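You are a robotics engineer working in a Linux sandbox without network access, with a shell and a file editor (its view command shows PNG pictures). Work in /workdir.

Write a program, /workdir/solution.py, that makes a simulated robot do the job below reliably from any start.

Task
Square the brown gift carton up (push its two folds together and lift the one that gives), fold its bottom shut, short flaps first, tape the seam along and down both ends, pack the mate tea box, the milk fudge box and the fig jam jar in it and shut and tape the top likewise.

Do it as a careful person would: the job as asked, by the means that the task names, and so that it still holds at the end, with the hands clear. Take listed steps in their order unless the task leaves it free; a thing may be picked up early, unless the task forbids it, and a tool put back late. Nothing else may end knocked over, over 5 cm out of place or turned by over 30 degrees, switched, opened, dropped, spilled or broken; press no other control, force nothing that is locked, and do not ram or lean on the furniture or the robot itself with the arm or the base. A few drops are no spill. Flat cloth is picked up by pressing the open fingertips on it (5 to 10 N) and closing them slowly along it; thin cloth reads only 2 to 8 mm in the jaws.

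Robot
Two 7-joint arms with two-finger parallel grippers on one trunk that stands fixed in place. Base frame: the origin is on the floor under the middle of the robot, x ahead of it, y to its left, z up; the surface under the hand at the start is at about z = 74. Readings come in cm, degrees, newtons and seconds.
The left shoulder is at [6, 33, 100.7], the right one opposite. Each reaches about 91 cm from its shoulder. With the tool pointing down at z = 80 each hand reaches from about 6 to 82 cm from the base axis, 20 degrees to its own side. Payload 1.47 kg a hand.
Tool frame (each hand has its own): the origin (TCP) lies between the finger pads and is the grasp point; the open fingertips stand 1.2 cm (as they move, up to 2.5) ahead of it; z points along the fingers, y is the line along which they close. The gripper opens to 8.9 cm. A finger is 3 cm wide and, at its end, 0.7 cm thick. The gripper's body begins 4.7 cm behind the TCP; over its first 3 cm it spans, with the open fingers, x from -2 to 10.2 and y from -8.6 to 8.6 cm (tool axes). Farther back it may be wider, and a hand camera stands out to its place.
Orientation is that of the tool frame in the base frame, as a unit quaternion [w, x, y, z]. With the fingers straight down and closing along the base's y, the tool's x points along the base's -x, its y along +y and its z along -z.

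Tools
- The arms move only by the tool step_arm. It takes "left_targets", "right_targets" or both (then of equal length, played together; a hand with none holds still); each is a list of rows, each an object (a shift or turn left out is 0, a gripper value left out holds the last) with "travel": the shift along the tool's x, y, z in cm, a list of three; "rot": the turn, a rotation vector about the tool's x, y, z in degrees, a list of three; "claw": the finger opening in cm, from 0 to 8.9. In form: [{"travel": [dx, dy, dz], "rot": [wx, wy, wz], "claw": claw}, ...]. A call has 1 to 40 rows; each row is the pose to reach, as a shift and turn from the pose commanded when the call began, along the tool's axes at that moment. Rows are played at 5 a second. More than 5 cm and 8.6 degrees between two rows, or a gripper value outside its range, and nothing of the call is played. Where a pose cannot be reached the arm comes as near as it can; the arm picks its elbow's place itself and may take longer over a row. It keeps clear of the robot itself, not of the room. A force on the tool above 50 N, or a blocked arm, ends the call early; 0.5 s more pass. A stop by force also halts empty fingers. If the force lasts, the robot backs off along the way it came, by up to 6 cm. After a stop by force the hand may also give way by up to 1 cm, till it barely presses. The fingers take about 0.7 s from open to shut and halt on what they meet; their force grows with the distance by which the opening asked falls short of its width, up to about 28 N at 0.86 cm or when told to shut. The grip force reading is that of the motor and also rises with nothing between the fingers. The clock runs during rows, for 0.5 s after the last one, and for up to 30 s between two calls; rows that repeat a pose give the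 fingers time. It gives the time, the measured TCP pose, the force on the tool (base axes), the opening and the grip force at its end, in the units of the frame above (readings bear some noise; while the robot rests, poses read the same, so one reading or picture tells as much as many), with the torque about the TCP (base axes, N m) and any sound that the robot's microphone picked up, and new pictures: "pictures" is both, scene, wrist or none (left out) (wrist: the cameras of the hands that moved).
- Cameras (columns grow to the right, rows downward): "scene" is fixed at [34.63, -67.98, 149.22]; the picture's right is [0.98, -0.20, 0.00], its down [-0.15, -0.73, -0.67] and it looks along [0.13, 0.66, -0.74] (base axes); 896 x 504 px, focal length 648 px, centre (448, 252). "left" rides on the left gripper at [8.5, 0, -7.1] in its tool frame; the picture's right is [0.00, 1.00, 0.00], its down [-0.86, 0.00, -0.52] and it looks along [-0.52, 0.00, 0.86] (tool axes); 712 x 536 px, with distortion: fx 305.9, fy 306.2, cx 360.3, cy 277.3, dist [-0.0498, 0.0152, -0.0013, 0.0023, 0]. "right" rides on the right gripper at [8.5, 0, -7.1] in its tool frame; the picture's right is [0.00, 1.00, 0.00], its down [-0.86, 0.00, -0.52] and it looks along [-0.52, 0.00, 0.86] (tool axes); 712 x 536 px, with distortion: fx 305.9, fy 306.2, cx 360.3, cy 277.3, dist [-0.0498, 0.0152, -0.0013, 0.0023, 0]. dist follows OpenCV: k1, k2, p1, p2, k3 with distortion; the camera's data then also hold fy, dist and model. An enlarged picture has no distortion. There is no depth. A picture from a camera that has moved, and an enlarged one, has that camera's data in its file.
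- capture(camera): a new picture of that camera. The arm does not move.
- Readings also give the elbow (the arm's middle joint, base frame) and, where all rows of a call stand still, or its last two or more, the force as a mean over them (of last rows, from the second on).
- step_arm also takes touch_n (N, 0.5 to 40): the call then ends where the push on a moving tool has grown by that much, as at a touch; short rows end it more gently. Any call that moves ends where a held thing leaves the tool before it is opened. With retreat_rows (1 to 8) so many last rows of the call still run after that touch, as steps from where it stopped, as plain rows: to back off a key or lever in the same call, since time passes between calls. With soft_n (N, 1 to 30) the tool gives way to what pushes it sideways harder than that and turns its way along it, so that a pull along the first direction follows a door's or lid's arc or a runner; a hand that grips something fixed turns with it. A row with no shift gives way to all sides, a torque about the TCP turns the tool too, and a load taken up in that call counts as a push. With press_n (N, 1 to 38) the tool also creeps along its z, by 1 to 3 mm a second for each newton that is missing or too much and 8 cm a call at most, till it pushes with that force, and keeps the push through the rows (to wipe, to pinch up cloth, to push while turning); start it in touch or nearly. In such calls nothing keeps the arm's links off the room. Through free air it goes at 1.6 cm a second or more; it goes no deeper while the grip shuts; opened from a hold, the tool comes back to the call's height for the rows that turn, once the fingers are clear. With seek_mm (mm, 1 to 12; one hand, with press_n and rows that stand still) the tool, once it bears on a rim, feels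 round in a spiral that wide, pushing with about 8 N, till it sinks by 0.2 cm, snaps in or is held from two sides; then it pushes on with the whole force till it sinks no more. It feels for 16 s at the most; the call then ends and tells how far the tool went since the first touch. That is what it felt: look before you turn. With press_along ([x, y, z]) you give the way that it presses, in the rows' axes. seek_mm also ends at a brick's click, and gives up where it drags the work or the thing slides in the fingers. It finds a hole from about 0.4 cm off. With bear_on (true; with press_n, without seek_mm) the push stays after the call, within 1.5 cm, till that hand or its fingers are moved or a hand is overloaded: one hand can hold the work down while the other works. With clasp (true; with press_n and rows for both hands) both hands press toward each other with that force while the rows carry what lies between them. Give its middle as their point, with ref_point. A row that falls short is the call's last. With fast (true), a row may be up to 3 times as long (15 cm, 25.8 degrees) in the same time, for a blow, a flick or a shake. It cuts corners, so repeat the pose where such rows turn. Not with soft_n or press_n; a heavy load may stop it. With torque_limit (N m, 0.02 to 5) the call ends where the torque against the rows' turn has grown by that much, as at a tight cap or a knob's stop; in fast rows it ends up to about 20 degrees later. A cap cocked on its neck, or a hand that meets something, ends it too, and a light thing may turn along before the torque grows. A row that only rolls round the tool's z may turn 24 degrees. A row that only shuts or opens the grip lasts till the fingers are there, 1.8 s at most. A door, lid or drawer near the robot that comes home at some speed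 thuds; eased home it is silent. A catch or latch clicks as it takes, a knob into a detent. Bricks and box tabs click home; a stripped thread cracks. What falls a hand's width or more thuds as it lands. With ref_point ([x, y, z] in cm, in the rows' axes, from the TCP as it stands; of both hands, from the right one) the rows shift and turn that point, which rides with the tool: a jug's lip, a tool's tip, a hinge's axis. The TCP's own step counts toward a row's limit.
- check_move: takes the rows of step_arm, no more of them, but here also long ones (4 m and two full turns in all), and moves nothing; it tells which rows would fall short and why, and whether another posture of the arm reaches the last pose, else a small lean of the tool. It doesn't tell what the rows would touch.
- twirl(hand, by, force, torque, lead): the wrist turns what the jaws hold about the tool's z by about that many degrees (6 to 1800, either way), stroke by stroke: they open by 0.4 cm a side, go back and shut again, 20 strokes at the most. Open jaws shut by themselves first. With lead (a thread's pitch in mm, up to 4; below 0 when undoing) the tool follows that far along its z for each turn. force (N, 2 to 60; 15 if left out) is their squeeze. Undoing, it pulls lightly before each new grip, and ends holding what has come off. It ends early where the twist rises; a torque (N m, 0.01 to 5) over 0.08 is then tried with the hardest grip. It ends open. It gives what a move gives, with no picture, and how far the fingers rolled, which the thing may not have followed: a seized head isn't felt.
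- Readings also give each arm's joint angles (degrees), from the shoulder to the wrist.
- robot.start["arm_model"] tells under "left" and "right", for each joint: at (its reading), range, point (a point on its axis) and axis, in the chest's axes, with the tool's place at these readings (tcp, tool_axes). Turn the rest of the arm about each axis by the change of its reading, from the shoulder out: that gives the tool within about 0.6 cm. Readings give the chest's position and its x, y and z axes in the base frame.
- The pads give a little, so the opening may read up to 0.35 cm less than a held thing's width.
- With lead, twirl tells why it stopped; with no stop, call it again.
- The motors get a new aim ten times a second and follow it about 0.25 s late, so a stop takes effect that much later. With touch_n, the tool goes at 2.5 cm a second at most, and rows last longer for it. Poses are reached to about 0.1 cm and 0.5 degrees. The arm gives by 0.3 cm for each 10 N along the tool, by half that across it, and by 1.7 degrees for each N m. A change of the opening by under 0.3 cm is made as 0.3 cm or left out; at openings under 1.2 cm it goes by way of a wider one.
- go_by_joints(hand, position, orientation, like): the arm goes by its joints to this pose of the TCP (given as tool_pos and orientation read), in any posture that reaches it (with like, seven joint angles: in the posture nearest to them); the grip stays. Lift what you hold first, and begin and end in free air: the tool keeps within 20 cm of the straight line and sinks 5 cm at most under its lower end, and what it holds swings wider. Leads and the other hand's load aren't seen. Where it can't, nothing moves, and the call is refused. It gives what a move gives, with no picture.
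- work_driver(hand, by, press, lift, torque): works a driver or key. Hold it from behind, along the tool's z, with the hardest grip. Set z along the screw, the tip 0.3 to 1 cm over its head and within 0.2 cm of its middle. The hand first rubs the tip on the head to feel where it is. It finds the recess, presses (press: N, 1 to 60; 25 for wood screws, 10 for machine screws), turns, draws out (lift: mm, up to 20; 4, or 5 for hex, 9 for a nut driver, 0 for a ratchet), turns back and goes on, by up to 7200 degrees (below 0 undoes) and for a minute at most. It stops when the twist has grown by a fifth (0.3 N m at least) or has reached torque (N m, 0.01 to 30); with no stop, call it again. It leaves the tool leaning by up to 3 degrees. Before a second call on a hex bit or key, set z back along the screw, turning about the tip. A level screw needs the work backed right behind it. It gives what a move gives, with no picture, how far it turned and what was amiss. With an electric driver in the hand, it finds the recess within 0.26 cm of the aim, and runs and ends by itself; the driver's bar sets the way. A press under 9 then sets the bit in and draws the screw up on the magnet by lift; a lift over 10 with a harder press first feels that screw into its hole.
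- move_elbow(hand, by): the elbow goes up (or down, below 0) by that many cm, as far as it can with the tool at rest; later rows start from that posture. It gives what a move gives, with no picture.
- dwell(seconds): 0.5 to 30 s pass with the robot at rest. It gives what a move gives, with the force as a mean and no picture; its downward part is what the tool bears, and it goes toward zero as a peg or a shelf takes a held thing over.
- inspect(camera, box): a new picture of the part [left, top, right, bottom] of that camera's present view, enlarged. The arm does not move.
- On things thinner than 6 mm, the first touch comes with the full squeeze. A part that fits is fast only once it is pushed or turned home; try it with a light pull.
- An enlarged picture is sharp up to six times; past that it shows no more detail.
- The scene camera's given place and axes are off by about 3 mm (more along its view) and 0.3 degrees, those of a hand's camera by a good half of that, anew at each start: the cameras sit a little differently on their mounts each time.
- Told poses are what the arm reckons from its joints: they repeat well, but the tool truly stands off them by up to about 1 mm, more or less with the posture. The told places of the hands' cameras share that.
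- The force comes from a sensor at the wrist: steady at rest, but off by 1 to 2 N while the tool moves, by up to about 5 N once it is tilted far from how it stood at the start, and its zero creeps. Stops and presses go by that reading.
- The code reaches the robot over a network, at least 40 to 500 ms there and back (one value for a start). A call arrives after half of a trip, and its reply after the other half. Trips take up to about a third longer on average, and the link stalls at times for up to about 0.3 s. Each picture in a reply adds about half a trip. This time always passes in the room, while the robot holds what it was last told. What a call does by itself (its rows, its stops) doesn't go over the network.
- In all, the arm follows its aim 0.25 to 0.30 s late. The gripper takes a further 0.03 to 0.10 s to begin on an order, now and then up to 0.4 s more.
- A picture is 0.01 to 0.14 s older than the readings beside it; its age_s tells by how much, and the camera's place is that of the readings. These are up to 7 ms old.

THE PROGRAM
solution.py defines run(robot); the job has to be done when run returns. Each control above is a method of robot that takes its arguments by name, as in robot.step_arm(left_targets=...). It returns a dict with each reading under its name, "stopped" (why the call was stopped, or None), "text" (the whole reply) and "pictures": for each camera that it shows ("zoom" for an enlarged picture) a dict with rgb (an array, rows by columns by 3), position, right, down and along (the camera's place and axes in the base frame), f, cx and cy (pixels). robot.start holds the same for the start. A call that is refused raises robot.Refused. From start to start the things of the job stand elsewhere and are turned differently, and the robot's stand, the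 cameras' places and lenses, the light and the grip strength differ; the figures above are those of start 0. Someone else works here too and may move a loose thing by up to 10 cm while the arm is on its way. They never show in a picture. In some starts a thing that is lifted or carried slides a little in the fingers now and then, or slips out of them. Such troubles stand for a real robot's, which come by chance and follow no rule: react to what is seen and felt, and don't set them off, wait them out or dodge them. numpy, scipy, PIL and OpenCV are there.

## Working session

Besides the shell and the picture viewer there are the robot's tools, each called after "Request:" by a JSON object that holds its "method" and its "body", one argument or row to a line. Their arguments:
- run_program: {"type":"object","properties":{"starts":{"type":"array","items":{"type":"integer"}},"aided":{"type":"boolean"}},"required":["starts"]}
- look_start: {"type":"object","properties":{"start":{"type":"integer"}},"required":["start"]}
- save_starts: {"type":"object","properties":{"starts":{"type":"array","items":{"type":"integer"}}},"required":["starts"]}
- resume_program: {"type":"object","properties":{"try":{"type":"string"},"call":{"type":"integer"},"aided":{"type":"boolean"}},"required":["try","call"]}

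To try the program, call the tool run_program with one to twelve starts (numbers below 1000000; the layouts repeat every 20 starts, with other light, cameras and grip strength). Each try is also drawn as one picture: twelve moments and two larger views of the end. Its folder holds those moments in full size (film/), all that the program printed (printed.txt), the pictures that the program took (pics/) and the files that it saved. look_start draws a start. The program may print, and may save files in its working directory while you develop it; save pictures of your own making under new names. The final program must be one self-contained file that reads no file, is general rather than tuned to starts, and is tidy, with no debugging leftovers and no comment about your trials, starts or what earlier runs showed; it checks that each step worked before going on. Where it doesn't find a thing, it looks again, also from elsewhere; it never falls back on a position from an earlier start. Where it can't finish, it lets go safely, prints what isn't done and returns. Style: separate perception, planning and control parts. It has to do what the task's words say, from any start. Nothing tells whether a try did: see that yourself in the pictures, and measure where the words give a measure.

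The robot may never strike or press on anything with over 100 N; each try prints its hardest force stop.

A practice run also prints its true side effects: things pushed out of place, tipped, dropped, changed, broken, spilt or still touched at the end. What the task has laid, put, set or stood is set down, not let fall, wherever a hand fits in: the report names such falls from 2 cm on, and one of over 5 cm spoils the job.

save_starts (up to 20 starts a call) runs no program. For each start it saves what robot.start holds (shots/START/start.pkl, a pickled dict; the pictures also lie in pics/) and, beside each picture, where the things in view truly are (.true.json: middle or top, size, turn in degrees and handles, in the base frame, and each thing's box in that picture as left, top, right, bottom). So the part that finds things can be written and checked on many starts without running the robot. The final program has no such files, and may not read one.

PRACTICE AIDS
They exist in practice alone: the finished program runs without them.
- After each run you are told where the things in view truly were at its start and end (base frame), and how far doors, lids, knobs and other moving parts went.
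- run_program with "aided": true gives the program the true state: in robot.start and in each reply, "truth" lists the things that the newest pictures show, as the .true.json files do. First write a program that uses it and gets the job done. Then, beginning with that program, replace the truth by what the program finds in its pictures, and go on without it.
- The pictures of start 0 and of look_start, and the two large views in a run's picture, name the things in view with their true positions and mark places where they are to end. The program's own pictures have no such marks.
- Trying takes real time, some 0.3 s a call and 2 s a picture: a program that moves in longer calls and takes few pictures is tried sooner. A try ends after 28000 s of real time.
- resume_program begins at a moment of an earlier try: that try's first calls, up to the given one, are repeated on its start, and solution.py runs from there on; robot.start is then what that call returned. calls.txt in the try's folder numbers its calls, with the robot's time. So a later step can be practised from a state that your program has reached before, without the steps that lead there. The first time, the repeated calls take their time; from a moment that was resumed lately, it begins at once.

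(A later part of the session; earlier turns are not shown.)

```bash
cd /workdir && sed -n 1,330p src/4_job.py
```

```text
# ======================================================================================
# The job: single acts of the hands
# ======================================================================================
class Hands:
    """What the hands do at places that they are given."""

    def __init__(self, rig):
        self.rig = rig
        self.site = SITE
        self.holding_seam = False

    def withdraw(self, *hands):
        """Feel the way up and out from wherever a step broke off."""
        rig = self.rig
        rig.settle(*hands)
        for hand in hands:
            for way in (Z - 0.6 * rig.aim[hand].R[:, 2], Z, Z + SIDE[hand] * Y):
                try:
                    if rig.aim[hand].p[2] < TABLE + 30 and not rig.shift(5 * unit(way), hand, touch=12):
                        rig.move(touch=12, **{hand: rig.aim[hand].moved(Z * (TABLE + 30.5 - rig.aim[hand].p[2]))})
                except Trouble:
                    continue
        rig.settle(*hands)

    # ---- squaring up ----------------------------------------------------------------
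    def reach_folds(self, spot, angle):
        opening = Opening(spot, angle)
        preview = per_hand([opening.poses(angle, -1.3)] + [opening.poses(a, 0) for a in sweep(angle, 130, 22)])
        for hand, path in preview.items():
            self.rig.swing(hand, [path[0].moved(13 * Z)] + path)

    def square_up(self, spot, angle, force):
        """Push the folds together and lift the right one well past square, for it springs back."""
        rig, opening = self.rig, Opening(spot, angle)
        apart = opening.poses(angle, -1.3)
        rig.move(**{hand: pose.moved(6 * Z) for hand, pose in apart.items()})
        if rig.move(step=0.5, touch=8, **apart):
            raise Trouble("a finger came down on something")
        give = 0.3
        if angle < 15:
            out, pressed = rig.squeeze(lambda out: opening.poses(angle, -out), spot.along, 1.3, -3.0, force)
            give = 0.045 * pressed
            opening = Opening(spot, angle, out + give)

        def shear(start, end, **options):
            moments = [opening.poses(a, np.interp(max(a, start), [20, 35, 60], [give, 0.25, 0.1]), start)
                       for a in [start, *sweep(start, end, 4)]]
            rig.move(hold=2, **per_hand(moments), **options)
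            state(rig, "shear %d" % end)  #D

        shear(angle, max(angle, 20), step=2)
        shear(max(angle, 20), 124, step=2)
        shear(124, 130, step=0.3, touch=10)
        rig.wait(8)
        shear(130, 65, step=2)
        rig.shift(3 * Z - 3 * spot.along, "right")
        rig.rise(26, *HANDS)

    # ---- turning the carton over and round -------------------------------------------
    def take(self, clasp, force):
        """Close both hands on the carton from 3 cm off; tells how far in they had to go."""
        self.rig.move(**clasp.poses(3))
        self.rig.settle(*HANDS)
        self.rig.move(step=0.6, hold=1, **clasp.poses(1.0))
        return self.rig.squeeze(clasp.poses, clasp.axis, 1.0, -2.0, force)[0]

    def set_down(self, clasp, out):
        """Lower the clasped carton till the table bears it, and draw the hands off."""
        rig = self.rig
        rig.move(step=1, hold=1, **clasp.raised(0.7).poses(out))
        if not rig.move(step=0.12, touch=3, **clasp.raised(-1.5).poses(out)):
            raise Trouble("the carton did not meet the table")
        trace("   set down", [(rig.aim[h].p - clasp.poses(out)[h].p).round(2) for h in HANDS], rig.force("left"), rig.force("right"))  #D
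        self.unclasp(clasp.axis)

    def unclasp(self, axis):
        rig = self.rig
        for distance, step in ((1.0, 0.3), (2.5, 1.5)):
            rig.move(step=step, **{hand: rig.aim[hand].moved(side * distance * axis)
                                   for hand, side in SIDE.items()})
        rig.settle(*HANDS)

    def approach(self, clasps):
        """Bring both hands over the first of some clasps, in postures that suit them all."""
        preview = per_hand([clasps[0].raised(14).poses(4), clasps[0].poses(3)]
                           + [clasp.poses(0) for clasp in clasps[::3] + clasps[-1:]]
                           + [clasps[-1].poses(2.5), clasps[-1].raised(12).poses(2.5)])
        for hand in HANDS:
            self.rig.swing(hand, preview[hand])

    def convey(self, clasps, force, lift):
        """Take the carton by the first clasp, lead it through the rest, and set it down."""
        rig = self.rig
        try:
            out = self.take(clasps[0], force)
            rig.move(step=2, twist=7, **per_hand([clasp.raised(lift).poses(out) for clasp in clasps]))
            state(rig, "conveyed")  #D
            self.set_down(clasps[-1], out)
        except Trouble:
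            rig.shift(-lift * Z, *HANDS, step=0.2, touch=3)
            self.unclasp(unit(rig.aim["left"].p - rig.aim["right"].p))
            raise

    def carry(self, first, last):
        self.approach([first, last])
        self.convey([first, last], 8, 1.0)
        self.rig.shift(12 * Z, *HANDS)

    def roll(self, roll, spot):
        """Give the carton a quarter roll, and set it down at the site."""
        clasps = [roll_clasp(roll, spot, 0)] + [roll_clasp(roll, self.site, a) for a in sweep(0, 90, 7)]
        self.approach(clasps)
        self.convey(clasps, 7, 1.5)
        self.rig.shift(12 * Z, *HANDS)
        self.rig.move(**{hand: self.rig.aim[hand].moved(10 * Z + 3 * side * Y) for hand, side in SIDE.items()})

    def swivel(self, spot, top, by):
        rig = self.rig
        strokes = swivel_strokes(spot, self.site, top, by)
        self.approach([clasp for stroke in strokes for clasp in stroke + stroke[::-1]])
        for before, stroke in zip([[]] + strokes, strokes):
            if before:
                way_back = [clasp._replace(half=LONG / 2) for clasp in before[::-1]] + stroke[:1]
                rig.move(**per_hand([clasp.raised(6).poses(3) for clasp in way_back]))
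            self.convey(stroke, 9, 0.7)
            rig.shift(6 * Z, *HANDS)

    # ---- shutting an end --------------------------------------------------------------
    def fold_short_flaps(self, spot, top):
        """Fold both well past level and hold them, so that they stay nearly shut."""
        rig = self.rig
        paths = {hand: [short_flap_pose(spot, top, hand, angle) for angle in sweep(-33, 120, 8)]
                 for hand in HANDS}
        for hand, path in paths.items():
            rig.swing(hand, [path[0].moved(10 * Z)] + path[::4])
        rig.move(**{hand: path[0] for hand, path in paths.items()})
        if rig.move(hold=2, touch=14, **paths):
            raise Trouble("a short flap does not fold")
        state(rig, "shorts")  #D
        rig.wait(5)
        rig.move(**{hand: path[-2:-9:-1] for hand, path in paths.items()})
        rig.move(**{hand: rig.aim[hand].moved(10 * Z + 5 * side * spot.along)
                    for hand, side in SIDE.items()})
        state(rig, "shorts rest")  #D

    def fold_long_flaps(self, spot, top, upright):
        """Fold both by pressing on their edges; the left hand ends up holding the seam."""
        rig = self.rig

        def arc(hand, start, end, **options):
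            return [long_flap_pose(spot, top, hand, a, **options) for a in sweep(start, end, 6)]

        def near(angle, press):
            return long_flap_pose(spot, top, "left", angle, press)

        def far(press):
            return long_flap_pose(spot, top, "right", 0, press)

        def fold(**path):
            if rig.move(hold=2, touch=22, **path):
                raise Trouble("a long flap does not fold")
            state(rig, "long")  #D

        shorts = both_short_flaps_pose(spot, top)
        rig.swing("left", [near(0, -6).moved(4 * spot.along)] + arc("left", 0, 90)[::3])
        rig.swing("right", [shorts.moved(13 * Z), shorts, far(-5)] + arc("right", 0, 90)[::3])
        rig.move(left=near(0, -1))
        if upright:
            rig.move(right=shorts.moved(5 * Z))
            fold(right=shorts, step=1)
        rig.move(left=near(0, 0.45), step=0.3, hold=2)
        fold(left=arc("left", 0, 42))
        if upright:
            rig.move(right=[shorts.moved(2 * Z + spot.across), shorts.moved(12 * Z + 3 * spot.across)],
                     step=1.5)
        fold(left=arc("left", 42, 90))
        rig.wait(2)
        face = {"radius": 7.2, "back": 1.5}
        rig.move(left=arc("left", 90, 45) + [near(45, -0.6)] + [
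            long_flap_pose(spot, top, "left", 45, press, **face) for press in (-1.5, 0)])
        fold(left=arc("left", 45, 90, **face))
        rig.move(right=[far(-5), far(-1)])
        rig.move(right=far(0.45), step=0.3, hold=2)
        fold(right=arc("right", 0, 90))
        rig.move(left=[rig.aim["left"].moved(2 * Z), seam_pose(spot, top, -1.5),
                       seam_pose(spot, top, 0.45)], step=0.7)
        self.bear_on_seam(top)
        rig.shift(3 * Z, "right", step=1.5)
        rig.shift(14 * Z - 14 * spot.along, "right")

    def hold_seam(self, spot, top):
        rig = self.rig
        rig.swing("left", [seam_pose(spot, top, -12), seam_pose(spot, top, 0)])
        rig.move(left=seam_pose(spot, top, -1.5))
        rig.move(left=seam_pose(spot, top, 0.2), step=0.4)
        self.bear_on_seam(top)

    def bear_on_seam(self, top):
        self.rig.bear_down("left", 11)
        self.holding_seam = True
        state(self.rig, "held")  #D
        if abs(self.rig.aim["left"].p[2] - seam_pose(self.site, top, 0).p[2]) > 0.9:
            self.let_seam_go(top)
            raise Trouble("the flaps do not lie level under the finger")

    def let_seam_go(self, top):
        if self.holding_seam:
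            self.holding_seam = False
            self.rig.shift(2 * Z, "left", step=0.5)
            self.rig.rise(top + 10, "left")

    # ---- taping -----------------------------------------------------------------------
    def reach_gun(self, home, spot, top):
        grasp = gun_lying(home).carrying(GUN_HOLD)
        raising, over = gun_ferry(home, spot, top)
        work = [gun_on_seam(spot, along, top + up, lean)
                for along, up, lean in ((-16, -5, -25), (-12, 1, -25), (5, 1, 0))]
        there = raising[::3] + over
        self.rig.swing("right", [grasp.moved(11 * Z).opened(6.5), grasp]
                       + holding(GUN_HOLD, there + work + there[::-1]))

    def tape_half(self, home, spot, top):
        """Take the gun, tape half a seam, and lay the gun back."""
        rig, grasp = self.rig, gun_lying(home).carrying(GUN_HOLD)
        raising, over = gun_ferry(home, spot, top)
        rig.move(right=grasp.moved(6 * Z))
        if rig.move(right=grasp, step=1, touch=8):
            raise Trouble("the fingers came down on the tape gun")
        rig.grip("right", 0)
        first, _ = gun_seat(rig.views("right"), rig.pose("right"))

        def hold():
            self.expect_held("right", GUN_WIDTH, "tape gun")
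            seat, score = gun_seat(rig.views("right"), rig.pose("right"))
            trace("   seat", (seat - first)[:3].round(1), round(score, 2))  #D
            return slid(GUN_HOLD, seat - first)

        def lead(way, hold):
            rig.move(right=holding(hold, way), step=2.5, twist=6, hold=1)

        try:
            self.expect_held("right", GUN_WIDTH, "tape gun")
            lead(raising + over, GUN_HOLD)
            self.roll_tape(spot, top, hold())
        finally:
            try:
                if rig.aim["right"].p[2] > TABLE + top + 5 and self.held("right", GUN_WIDTH):
                    rig.shift(2 * Z - 2 * Y, "right")
                    lead(over[::-1], hold())
                    lead(raising[-1:], hold())
                if self.held("right", GUN_WIDTH):
                    turned = np.argmin([steps_needed(pose, rig.aim["right"], 99, 1)
                                        for pose in holding(GUN_HOLD, raising)])
                    lead(raising[turned::-1], hold())
                    rig.shift(-4 * Z, "right", step=0.15, touch=4)
                    trace("   laid back", (rig.aim["right"].p - grasp.p).round(2), rig.gap("right"))  #D
            finally:
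                rig.grip("right", 6.5)
                rig.rise(12, "right")

    def held(self, hand, width):
        return width - 0.42 < self.rig.gap(hand) < width + 0.7

    def expect_held(self, hand, width, name):
        if not self.held(hand, width):
            raise Trouble(f"the {name} is not in the hand")

    def lay_back(self, hand, way, width, claw):
        """Bring what a hand holds back along a way that ends 2 cm over its place, and let go."""
        rig = self.rig
        if rig.gap(hand) > width - 0.42:
            rig.move(step=2.5, twist=6, hold=1, **{hand: way[:-1] + [way[-1].moved(2 * Z)]})
            rig.move(step=0.2, touch=4, **{hand: way[-1].moved(-3 * Z)})
            trace("   laid back", (rig.aim[hand].p - way[-1].p + 2 * Z).round(2), rig.gap(hand))  #D
        rig.grip(hand, claw)
        rig.rise(12, hand)

    def roll_tape(self, spot, top, hold):
        """Tape up the right end wall and along the seam to past its middle."""
        rig = self.rig
        wall, lean = -(LONG + BOARD) / 2, -25

        def roller(along, up, lean=lean):
            return gun_on_seam(spot, along, top + up, lean).carrying(hold)

        def find(goal, normal):
            """Feel for a surface; tells where the roller's axis is as it just touches."""
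            rig.move(right=rig.aim["right"], hold=1)
            zero = rig.force("right")
            if not rig.move(right=goal, step=0.15, touch=2.5):
                raise Trouble("the roller did not meet the carton")
            gun = rig.pose("right").carrying(hold.inverse())
            axis = gun.p + gun.R @ GUN_ROLLER - spot.at(up=top)
            trace("   found", axis.round(2), rig.force("right") - zero)  #D
            return axis @ normal, zero

        rig.move(right=[roller(wall + 2.5, 6), roller(wall + 2.5, 2.8)])
        level, _ = find(roller(wall + 2.5, -0.5), Z)
        rig.shift(3 * Z, "right")
        rig.settle("right")
        rig.move(right=[roller(wall - 4, 4), roller(wall - 4, -5.2), roller(wall - 2.6, -5.2)])
        face, zero = find(roller(wall + 0.5, -5.2), spot.along)
        rig.shift(-2 * spot.along, "right")
        rig.settle("right")
        press = 1.2
        for up in (-5.2, -5.2, -3.0, -0.6):
            rig.move(right=roller(face + press, up), step=0.35, hold=1)
            pushed = (zero - rig.force("right")) @ spot.along
            PUSH.append(round(pushed, 1))  #D
            press += np.clip((6.5 - pushed) / 8, -0.3, 0.3)
        edge = face + 1.35
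        rig.move(step=0.3, right=[roller(edge - 0.9 * cos(a), level * sin(a)) for a in (20, 45, 70, 90)]
                 + [roller(edge + 0.7, level - 0.1)])
        sink = 0.7
        for along in np.r_[edge + 1.2, np.arange(edge + 1.4, 5, 2.0)]:
            rig.move(right=roller(along, level - sink, np.interp(along, [edge + 2, 2], [lean, 0])),
                     step=0.5, twist=2, hold=1)
            pushed = (rig.force("right") - zero) @ Z
            PUSH.append(round(pushed, 1))  #D
            sink += np.clip((8 - pushed) / 22, -0.25, 0.25)
        trace("   pushes", PUSH, rig.gap("right"), rig.force("left")); PUSH.clear()  #D
        rig.shift(3 * Z, "right", step=1)
        rig.settle("right")

    # ---- packing ----------------------------------------------------------------------
    def reach_good(self, name, good, spot, plan):
        heading, turning = good.yaw + plan[0], plan[1]
        grasp = good_grasp(name, good, heading)
        ferry = good_ferry(self.rig.chains["left"], name, good, heading, spot, turning)
```

```bash
cd /workdir && sed -n 331,620p src/4_job.py; cat dev/g2.py
```

```text
        self.rig.swing("left", [grasp.moved(9 * Z).opened(OPEN), grasp] + ferry + stow_path(name, spot))

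    def pack(self, name, good, spot, plan):
        rig, width = self.rig, GOODS[name][1]
        heading, turning = good.yaw + plan[0], plan[1]
        grasp = good_grasp(name, good, heading)
        ferry = good_ferry(rig.chains["left"], name, good, heading, spot, turning)
        rig.move(left=grasp.moved(7 * Z).opened(width + 2.6), hold=1)
        if rig.move(left=grasp, step=1, touch=5):
            raise Trouble("the fingers came down on the " + name)
        rig.grip("left", width - 0.6)
        way = [grasp.moved(2 * Z)]
        try:
            for leg in (ferry[:1], ferry[1:]):
                self.expect_held("left", width, name)
                rig.move(left=leg, step=3, twist=7, hold=1)
                way += leg
            state(rig, "ferried")  #D
            rig.views("left")  #D
            self.expect_held("left", width, name)
            self.stow(name, spot)
        except Trouble:
            self.lay_back("left", way[::-1], width, width + 2.6)
            raise

    def stow(self, name, spot):
        """Lead the held good into the carton, set it down, and come out the same way."""
        rig, path = self.rig, stow_path(name, spot)
        foot, passed = TABLE + STOWS[name].grip, path[:1]
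        try:
            for pose in path[1:]:
                if rig.move(left=pose, step=1.5, twist=5, touch=7):
                    state(rig, "bump")  #D
                    raise Trouble("the way into the carton is blocked")
                passed.append(pose)
            rig.move(left=path[-1].moved(-3 * Z), step=0.15, touch=3)
            trace("   put %.2f" % (rig.aim["left"].p[2] - foot))  #D
            rig.shift(0.1 * Z, "left")
            rig.grip("left", GOODS[name][1] + 0.9)
            rig.settle("left")
            passed = [pose.moved(Z * max(0, foot + 6.4 - pose.p[2])) for pose in passed]
        finally:
            rig.move(left=passed[::-1], step=2, twist=6)


# ======================================================================================
# The job: its steps, each with a look before and a check after
# ======================================================================================
class Job:
    def __init__(self, robot):
        self.rig = Rig(robot)
        self.hands = Hands(self.rig)
        self.surveyed = False
        self.seen = []

    @property
    def site(self):
        return self.hands.site

    def steps(self):
        def seal(end, top):
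            return [(f"shut the {end} and tape one half", self.shut_and_tape, top),
                    (f"turn the carton round for the {end}'s other half", self.turn_round, top),
                    (f"tape the {end}'s other half", self.tape_other_half, top)]

        return ([("square the carton up", self.square_up), ("stand it bottom up", self.stand_up)]
                + seal("bottom", BOTTOM_UP)
                + [("lay it on its side", self.lay_down), ("set it upright", self.set_upright)]
                + [("pack the " + name, self.pack, name) for name in GOODS]
                + seal("top", TOP_UP))

    def run(self):
        steps = self.steps()
        steps = steps[FIRST:LAST]  #D
        while steps and self.attempt(*steps[0]):
            steps.pop(0)
        try:
            self.hands.let_seam_go(BOTTOM_UP)
            self.watch()
        except (Trouble, self.rig.robot.Refused) as trouble:
            print("The hands could not be parked:", trouble)
        print("Not done: " + "; ".join(step[0] for step in steps) if steps else "The job is done.")

    def attempt(self, title, step, *arguments):
        """Run a step till it ends without trouble, five times at most."""
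        for count in range(5):
            trace("==", title, "t%.0f call %d" % (self.rig.reply["time"], CALLS[0]))  #D
            try:
                step(count, *arguments)
                return True
            except (Trouble, self.rig.robot.Refused) as trouble:
                print(f"Trying to {title}: {trouble}")
                state(self.rig, "TROUBLE %s" % trouble)  #D
                self.hands.withdraw(*HANDS[self.hands.holding_seam:])
        return False

    # ---- looking ----------------------------------------------------------------------
    def watch(self, nearer=0):
        """Park the free hands where they see the carton; tells which they are."""
        free = HANDS[self.hands.holding_seam:]
        self.rig.post(**{hand: watch_pose(self.site, hand, nearer) for hand in free})
        return free

    def find_carton(self, *locators):
        """Look for the carton in several states: the index of the best fit, and what it found."""
        for nearer in (0, 9, -6):
            self.seen = self.rig.views(*self.watch(nearer))
            results = [locate(self.seen) for locate in locators]
            index = int(np.argmax([score for _, score in results]))
            report("carton", results[index][0], [score for _, score in results])  #D
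            if results[index][1] >= GOOD_MATCH:
                self.watch()
                return index, results[index][0]
        raise Trouble("the carton is not seen as it should be")

    def as_tube(self, angle):
        return lambda views: locate_tube(views, self.site, angle)

    def as_open(self, top):
        return lambda views: locate_open(views, self.site, top)

    def as_shape(self, shape):
        def locate(views):
            spot, score = locate_carton(views, shape, self.site)
            return seam_left(spot), score
        return locate

    def find(self, shape, hand, yaws, allowed, stations):
        """Look for a thing on the table from one station after the other."""
        for station in stations:
            self.rig.post(**{hand: station})
            self.seen = self.rig.views(hand)
            spot, score = search(self.seen, shape, yaws, allowed)
            report(shape.name, spot, [score])  #D
            if score >= GOOD_MATCH:
                return spot
        raise Trouble(f"the {shape.name} is not found")

    def confirm(self, shape, spot, *hands):
        """A last look from close by, as the thing may have been moved meanwhile."""
        again, score = refine(self.rig.views(*hands), shape, spot, (14, 6, 3.5))
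        report("close " + shape.name, again, [score])  #D
        if score < GOOD_MATCH - 0.2 or again.distance(spot) > 2:
            raise Trouble(f"the {shape.name} is no longer where it was")
        return again

    def off_site(self, spot):
        return spot.distance(self.site) > 2.5 or abs(spot.yaw - self.site.yaw) > 6

    def find_open(self, top):
        """The carton with its flaps up, brought back to the site if it has left it."""
        _, (spot, flaps) = self.find_carton(self.as_open(top))
        if self.off_site(spot):
            self.hands.carry(side_clasp(spot, top), side_clasp(self.site, top))
            _, (spot, flaps) = self.find_carton(self.as_open(top))
        return spot, flaps

    # ---- squaring up and turning over ---------------------------------------------------
    def square_up(self, count):
        states = [self.as_tube(angle) for angle in ((2, 40, 88) if count else (2,))]
        _, (spot, angle) = self.find_carton(*states)
        if not self.surveyed:
            self.hands.site, self.surveyed = choose_site(*free_room(self.seen, spot)), True
            trace("   site", self.site, free_room(self.seen, spot))  #D
        if angle < 78:
            angle = angle if angle > 8 else 2
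            self.hands.reach_folds(spot, angle)
            if count < 3:
                self.confirm(tube(angle), spot, *HANDS)
            self.hands.square_up(spot, angle, 17 + 3 * count)
            _, (spot, angle) = self.find_carton(self.as_tube(88), self.as_tube(2))
        if not 78 <= angle < 102:
            raise Trouble("it has not stayed square")

    def stand_up(self, count):
        states = self.as_tube(88), self.as_open(BOTTOM_UP)
        stands, (spot, angle) = self.find_carton(*states)
        if not stands and self.off_site(spot):
            spot = Spot(*spot.at(-15 * cos(angle) / sin(angle))[:2], spot.yaw)
            self.hands.carry(*(top_clasp(place, 2 * LYING, place.yaw, LONG) for place in (spot, self.site)))
            stands, (spot, angle) = self.find_carton(*states)
        if not stands:
            self.hands.roll(STAND_UP, Spot(*spot.at(-11 * cos(angle) / sin(angle))[:2], spot.yaw))
            if not self.find_carton(*states)[0]:
                raise Trouble("it does not stand")

    def quarter_roll(self, roll, before, after):
        states = self.as_shape(before), self.as_shape(after)
        rolled, spot = self.find_carton(*states)
        if not rolled:
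            self.hands.roll(roll, spot)
            if not self.find_carton(*states)[0]:
                raise Trouble("it has not gone over")

    def lay_down(self, count):
        self.quarter_roll(LAY_DOWN, standing(BOTTOM_UP), ON_ITS_SIDE)

    def set_upright(self, count):
        self.quarter_roll(SET_UPRIGHT, ON_ITS_SIDE, standing(TOP_UP, (0, 0)))

    # ---- sealing an end -----------------------------------------------------------------
    def shut_and_tape(self, count, top):
        if not self.hands.holding_seam:
            spot, flaps = self.find_open(top)
            if max(flaps) < 25:
                self.hands.fold_short_flaps(spot, top)
            self.hands.fold_long_flaps(spot, top, max(flaps) < 25)
        self.tape(top)

    def tape_other_half(self, count, top):
        if not self.hands.holding_seam:
            _, spot = self.find_carton(self.as_shape(standing(top)))
            if self.off_site(spot):
                self.hands.carry(*(top_clasp(place, top, place.yaw, LONG) for place in (spot, self.site)))
                _, spot = self.find_carton(self.as_shape(standing(top)))
            self.hands.hold_seam(spot, top)
        self.tape(top)

    def tape(self, top):
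        """With the left hand on the seam: tape its right half, unless that is taped."""
        _, spot = self.find_carton(self.as_shape(standing(top)))
        trace("   tape", tape_cover(self.seen, spot, top).round(1))  #D
        if tape_cover(self.seen, spot, top)[:10].min() < 0.5:
            stations = [watch_pose(self.site, "right"), overhead_pose(46, -56), peek_pose(58, -54)]
            home = self.find(GUN, "right", range(0, 360, 6), on_table(-80, -25), stations)
            self.hands.reach_gun(home, spot, top)
            self.hands.tape_half(self.confirm(GUN, home, "right"), spot, top)
            _, spot = self.find_carton(self.as_shape(standing(top)))
            trace("   tape", tape_cover(self.seen, spot, top).round(1))  #D
            if tape_cover(self.seen, spot, top)[:10].min() < 0.5:
                raise Trouble("the tape has gaps")
        self.hands.let_seam_go(top)

    def turn_round(self, count, top):
        """Turn the carton till the taped half of its seam lies on the left."""
        for done in (False, True):
            _, spot = self.find_carton(self.as_shape(standing(top)))
            seam = tape_cover(self.seen, spot, top)[3:]
            by = self.site.yaw - spot.yaw + 180 * (seam[:4].mean() > seam[-4:].mean())
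            if abs(by) < 6:
                return
            if done:
                raise Trouble("it has not come round")
            self.hands.swivel(spot, top, by)

    # ---- packing ------------------------------------------------------------------------
    def pack(self, count, name):
        spot, _ = self.find_open(TOP_UP)
        stations = [overhead_pose(54, 14), overhead_pose(38, 22), peek_pose(64, 8)]

        def yaws(name):
            return [0] if name == "jam jar" else range(0, 180, 30)

        good = self.find(LOOKS[name], "left", yaws(name), on_table(spot.y + 12, 50), stations)
        obstacles = [(spot, LONG, SHORT, TOP_UP + FLAP)]
        for other in list(GOODS)[list(GOODS).index(name) + 1:]:
            place, score = search(self.seen, LOOKS[other], yaws(other), on_table(spot.y + 12, 50))
            if score >= GOOD_MATCH:
                obstacles.append((place, *GOODS[other]))
        plans = plan_pick(self.rig.chains["left"], self.rig.joints("left"), name, good, spot, obstacles)
        if not plans:
            raise Trouble("it is out of reach")
        plan = plans[count // 2 % len(plans)]
        self.hands.reach_good(name, good, spot, plan)
        close = self.confirm(LOOKS[name], good, "left")
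        self.hands.pack(name, Spot(close.x, close.y, good.yaw if name == "jam jar" else close.yaw), spot, plan)
        self.rig.post(left=peek_pose(spot.x, spot.y + 2))
        self.rig.views("left")  #D


def run(robot):
    robot = rigged(robot)  #D
    Job(robot).run()
TAPING=0
def run(robot):
    robot = rigged(robot)
    job = Job(robot); rig = job.rig; H = job.hands; top = BOTTOM_UP
    _, (sp, angle) = job.find_carton(job.as_tube(2))
    H.site = spot = choose_site(*free_room(job.seen, sp)); trace('site', spot, free_room(job.seen, sp))
    for k in range(5):
        try:
            stations = [watch_pose(job.site, "right"), overhead_pose(46, -56), peek_pose(58, -54)]
            home = job.find(GUN, "right", range(0, 360, 6), on_table(-80, -25), stations)
            H.reach_gun(home, spot, top)
            H.tape_half(job.confirm(GUN, home, "right"), spot, top)
        except Trouble as e:
            state(rig, 'TROUBLE %s z%.1f' % (e, rig.pose('right').p[2]))
            trace([(t['centre'], t['yaw'], t['tilt']) for k, t in TR.items() if 'gun' in k])
            rig.grip('right', 6.5); rig.rise(30, "right")
            if 'not found' in str(e): break
    job.watch()
    def stow(name, spot):
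        pose = rig.pose('left')
        for k, t in TR.items():
            if name in k: trace('   in hand', (pose.R.T @ (t['centre'] - pose.p)).round(1), t['tilt'], rig.gap('left'), rig.reply['left_finger_force'])
        raise Trouble('ok')
    H.stow = stow
    job.find_open = lambda top: (spot, 0)
    for name in list(GOODS) * 2:
        try:
            job.pack(0, name)
        except Trouble as e:
            if str(e) != 'ok':
                state(rig, 'TROUBLE %s z%.1f' % (e, rig.pose('left').p[2]))
                trace([(t['centre'], t['yaw'], t['tilt']) for k, t in TR.items() if name in k])
                rig.grip('left', 8.9); rig.rise(30, "left")
```

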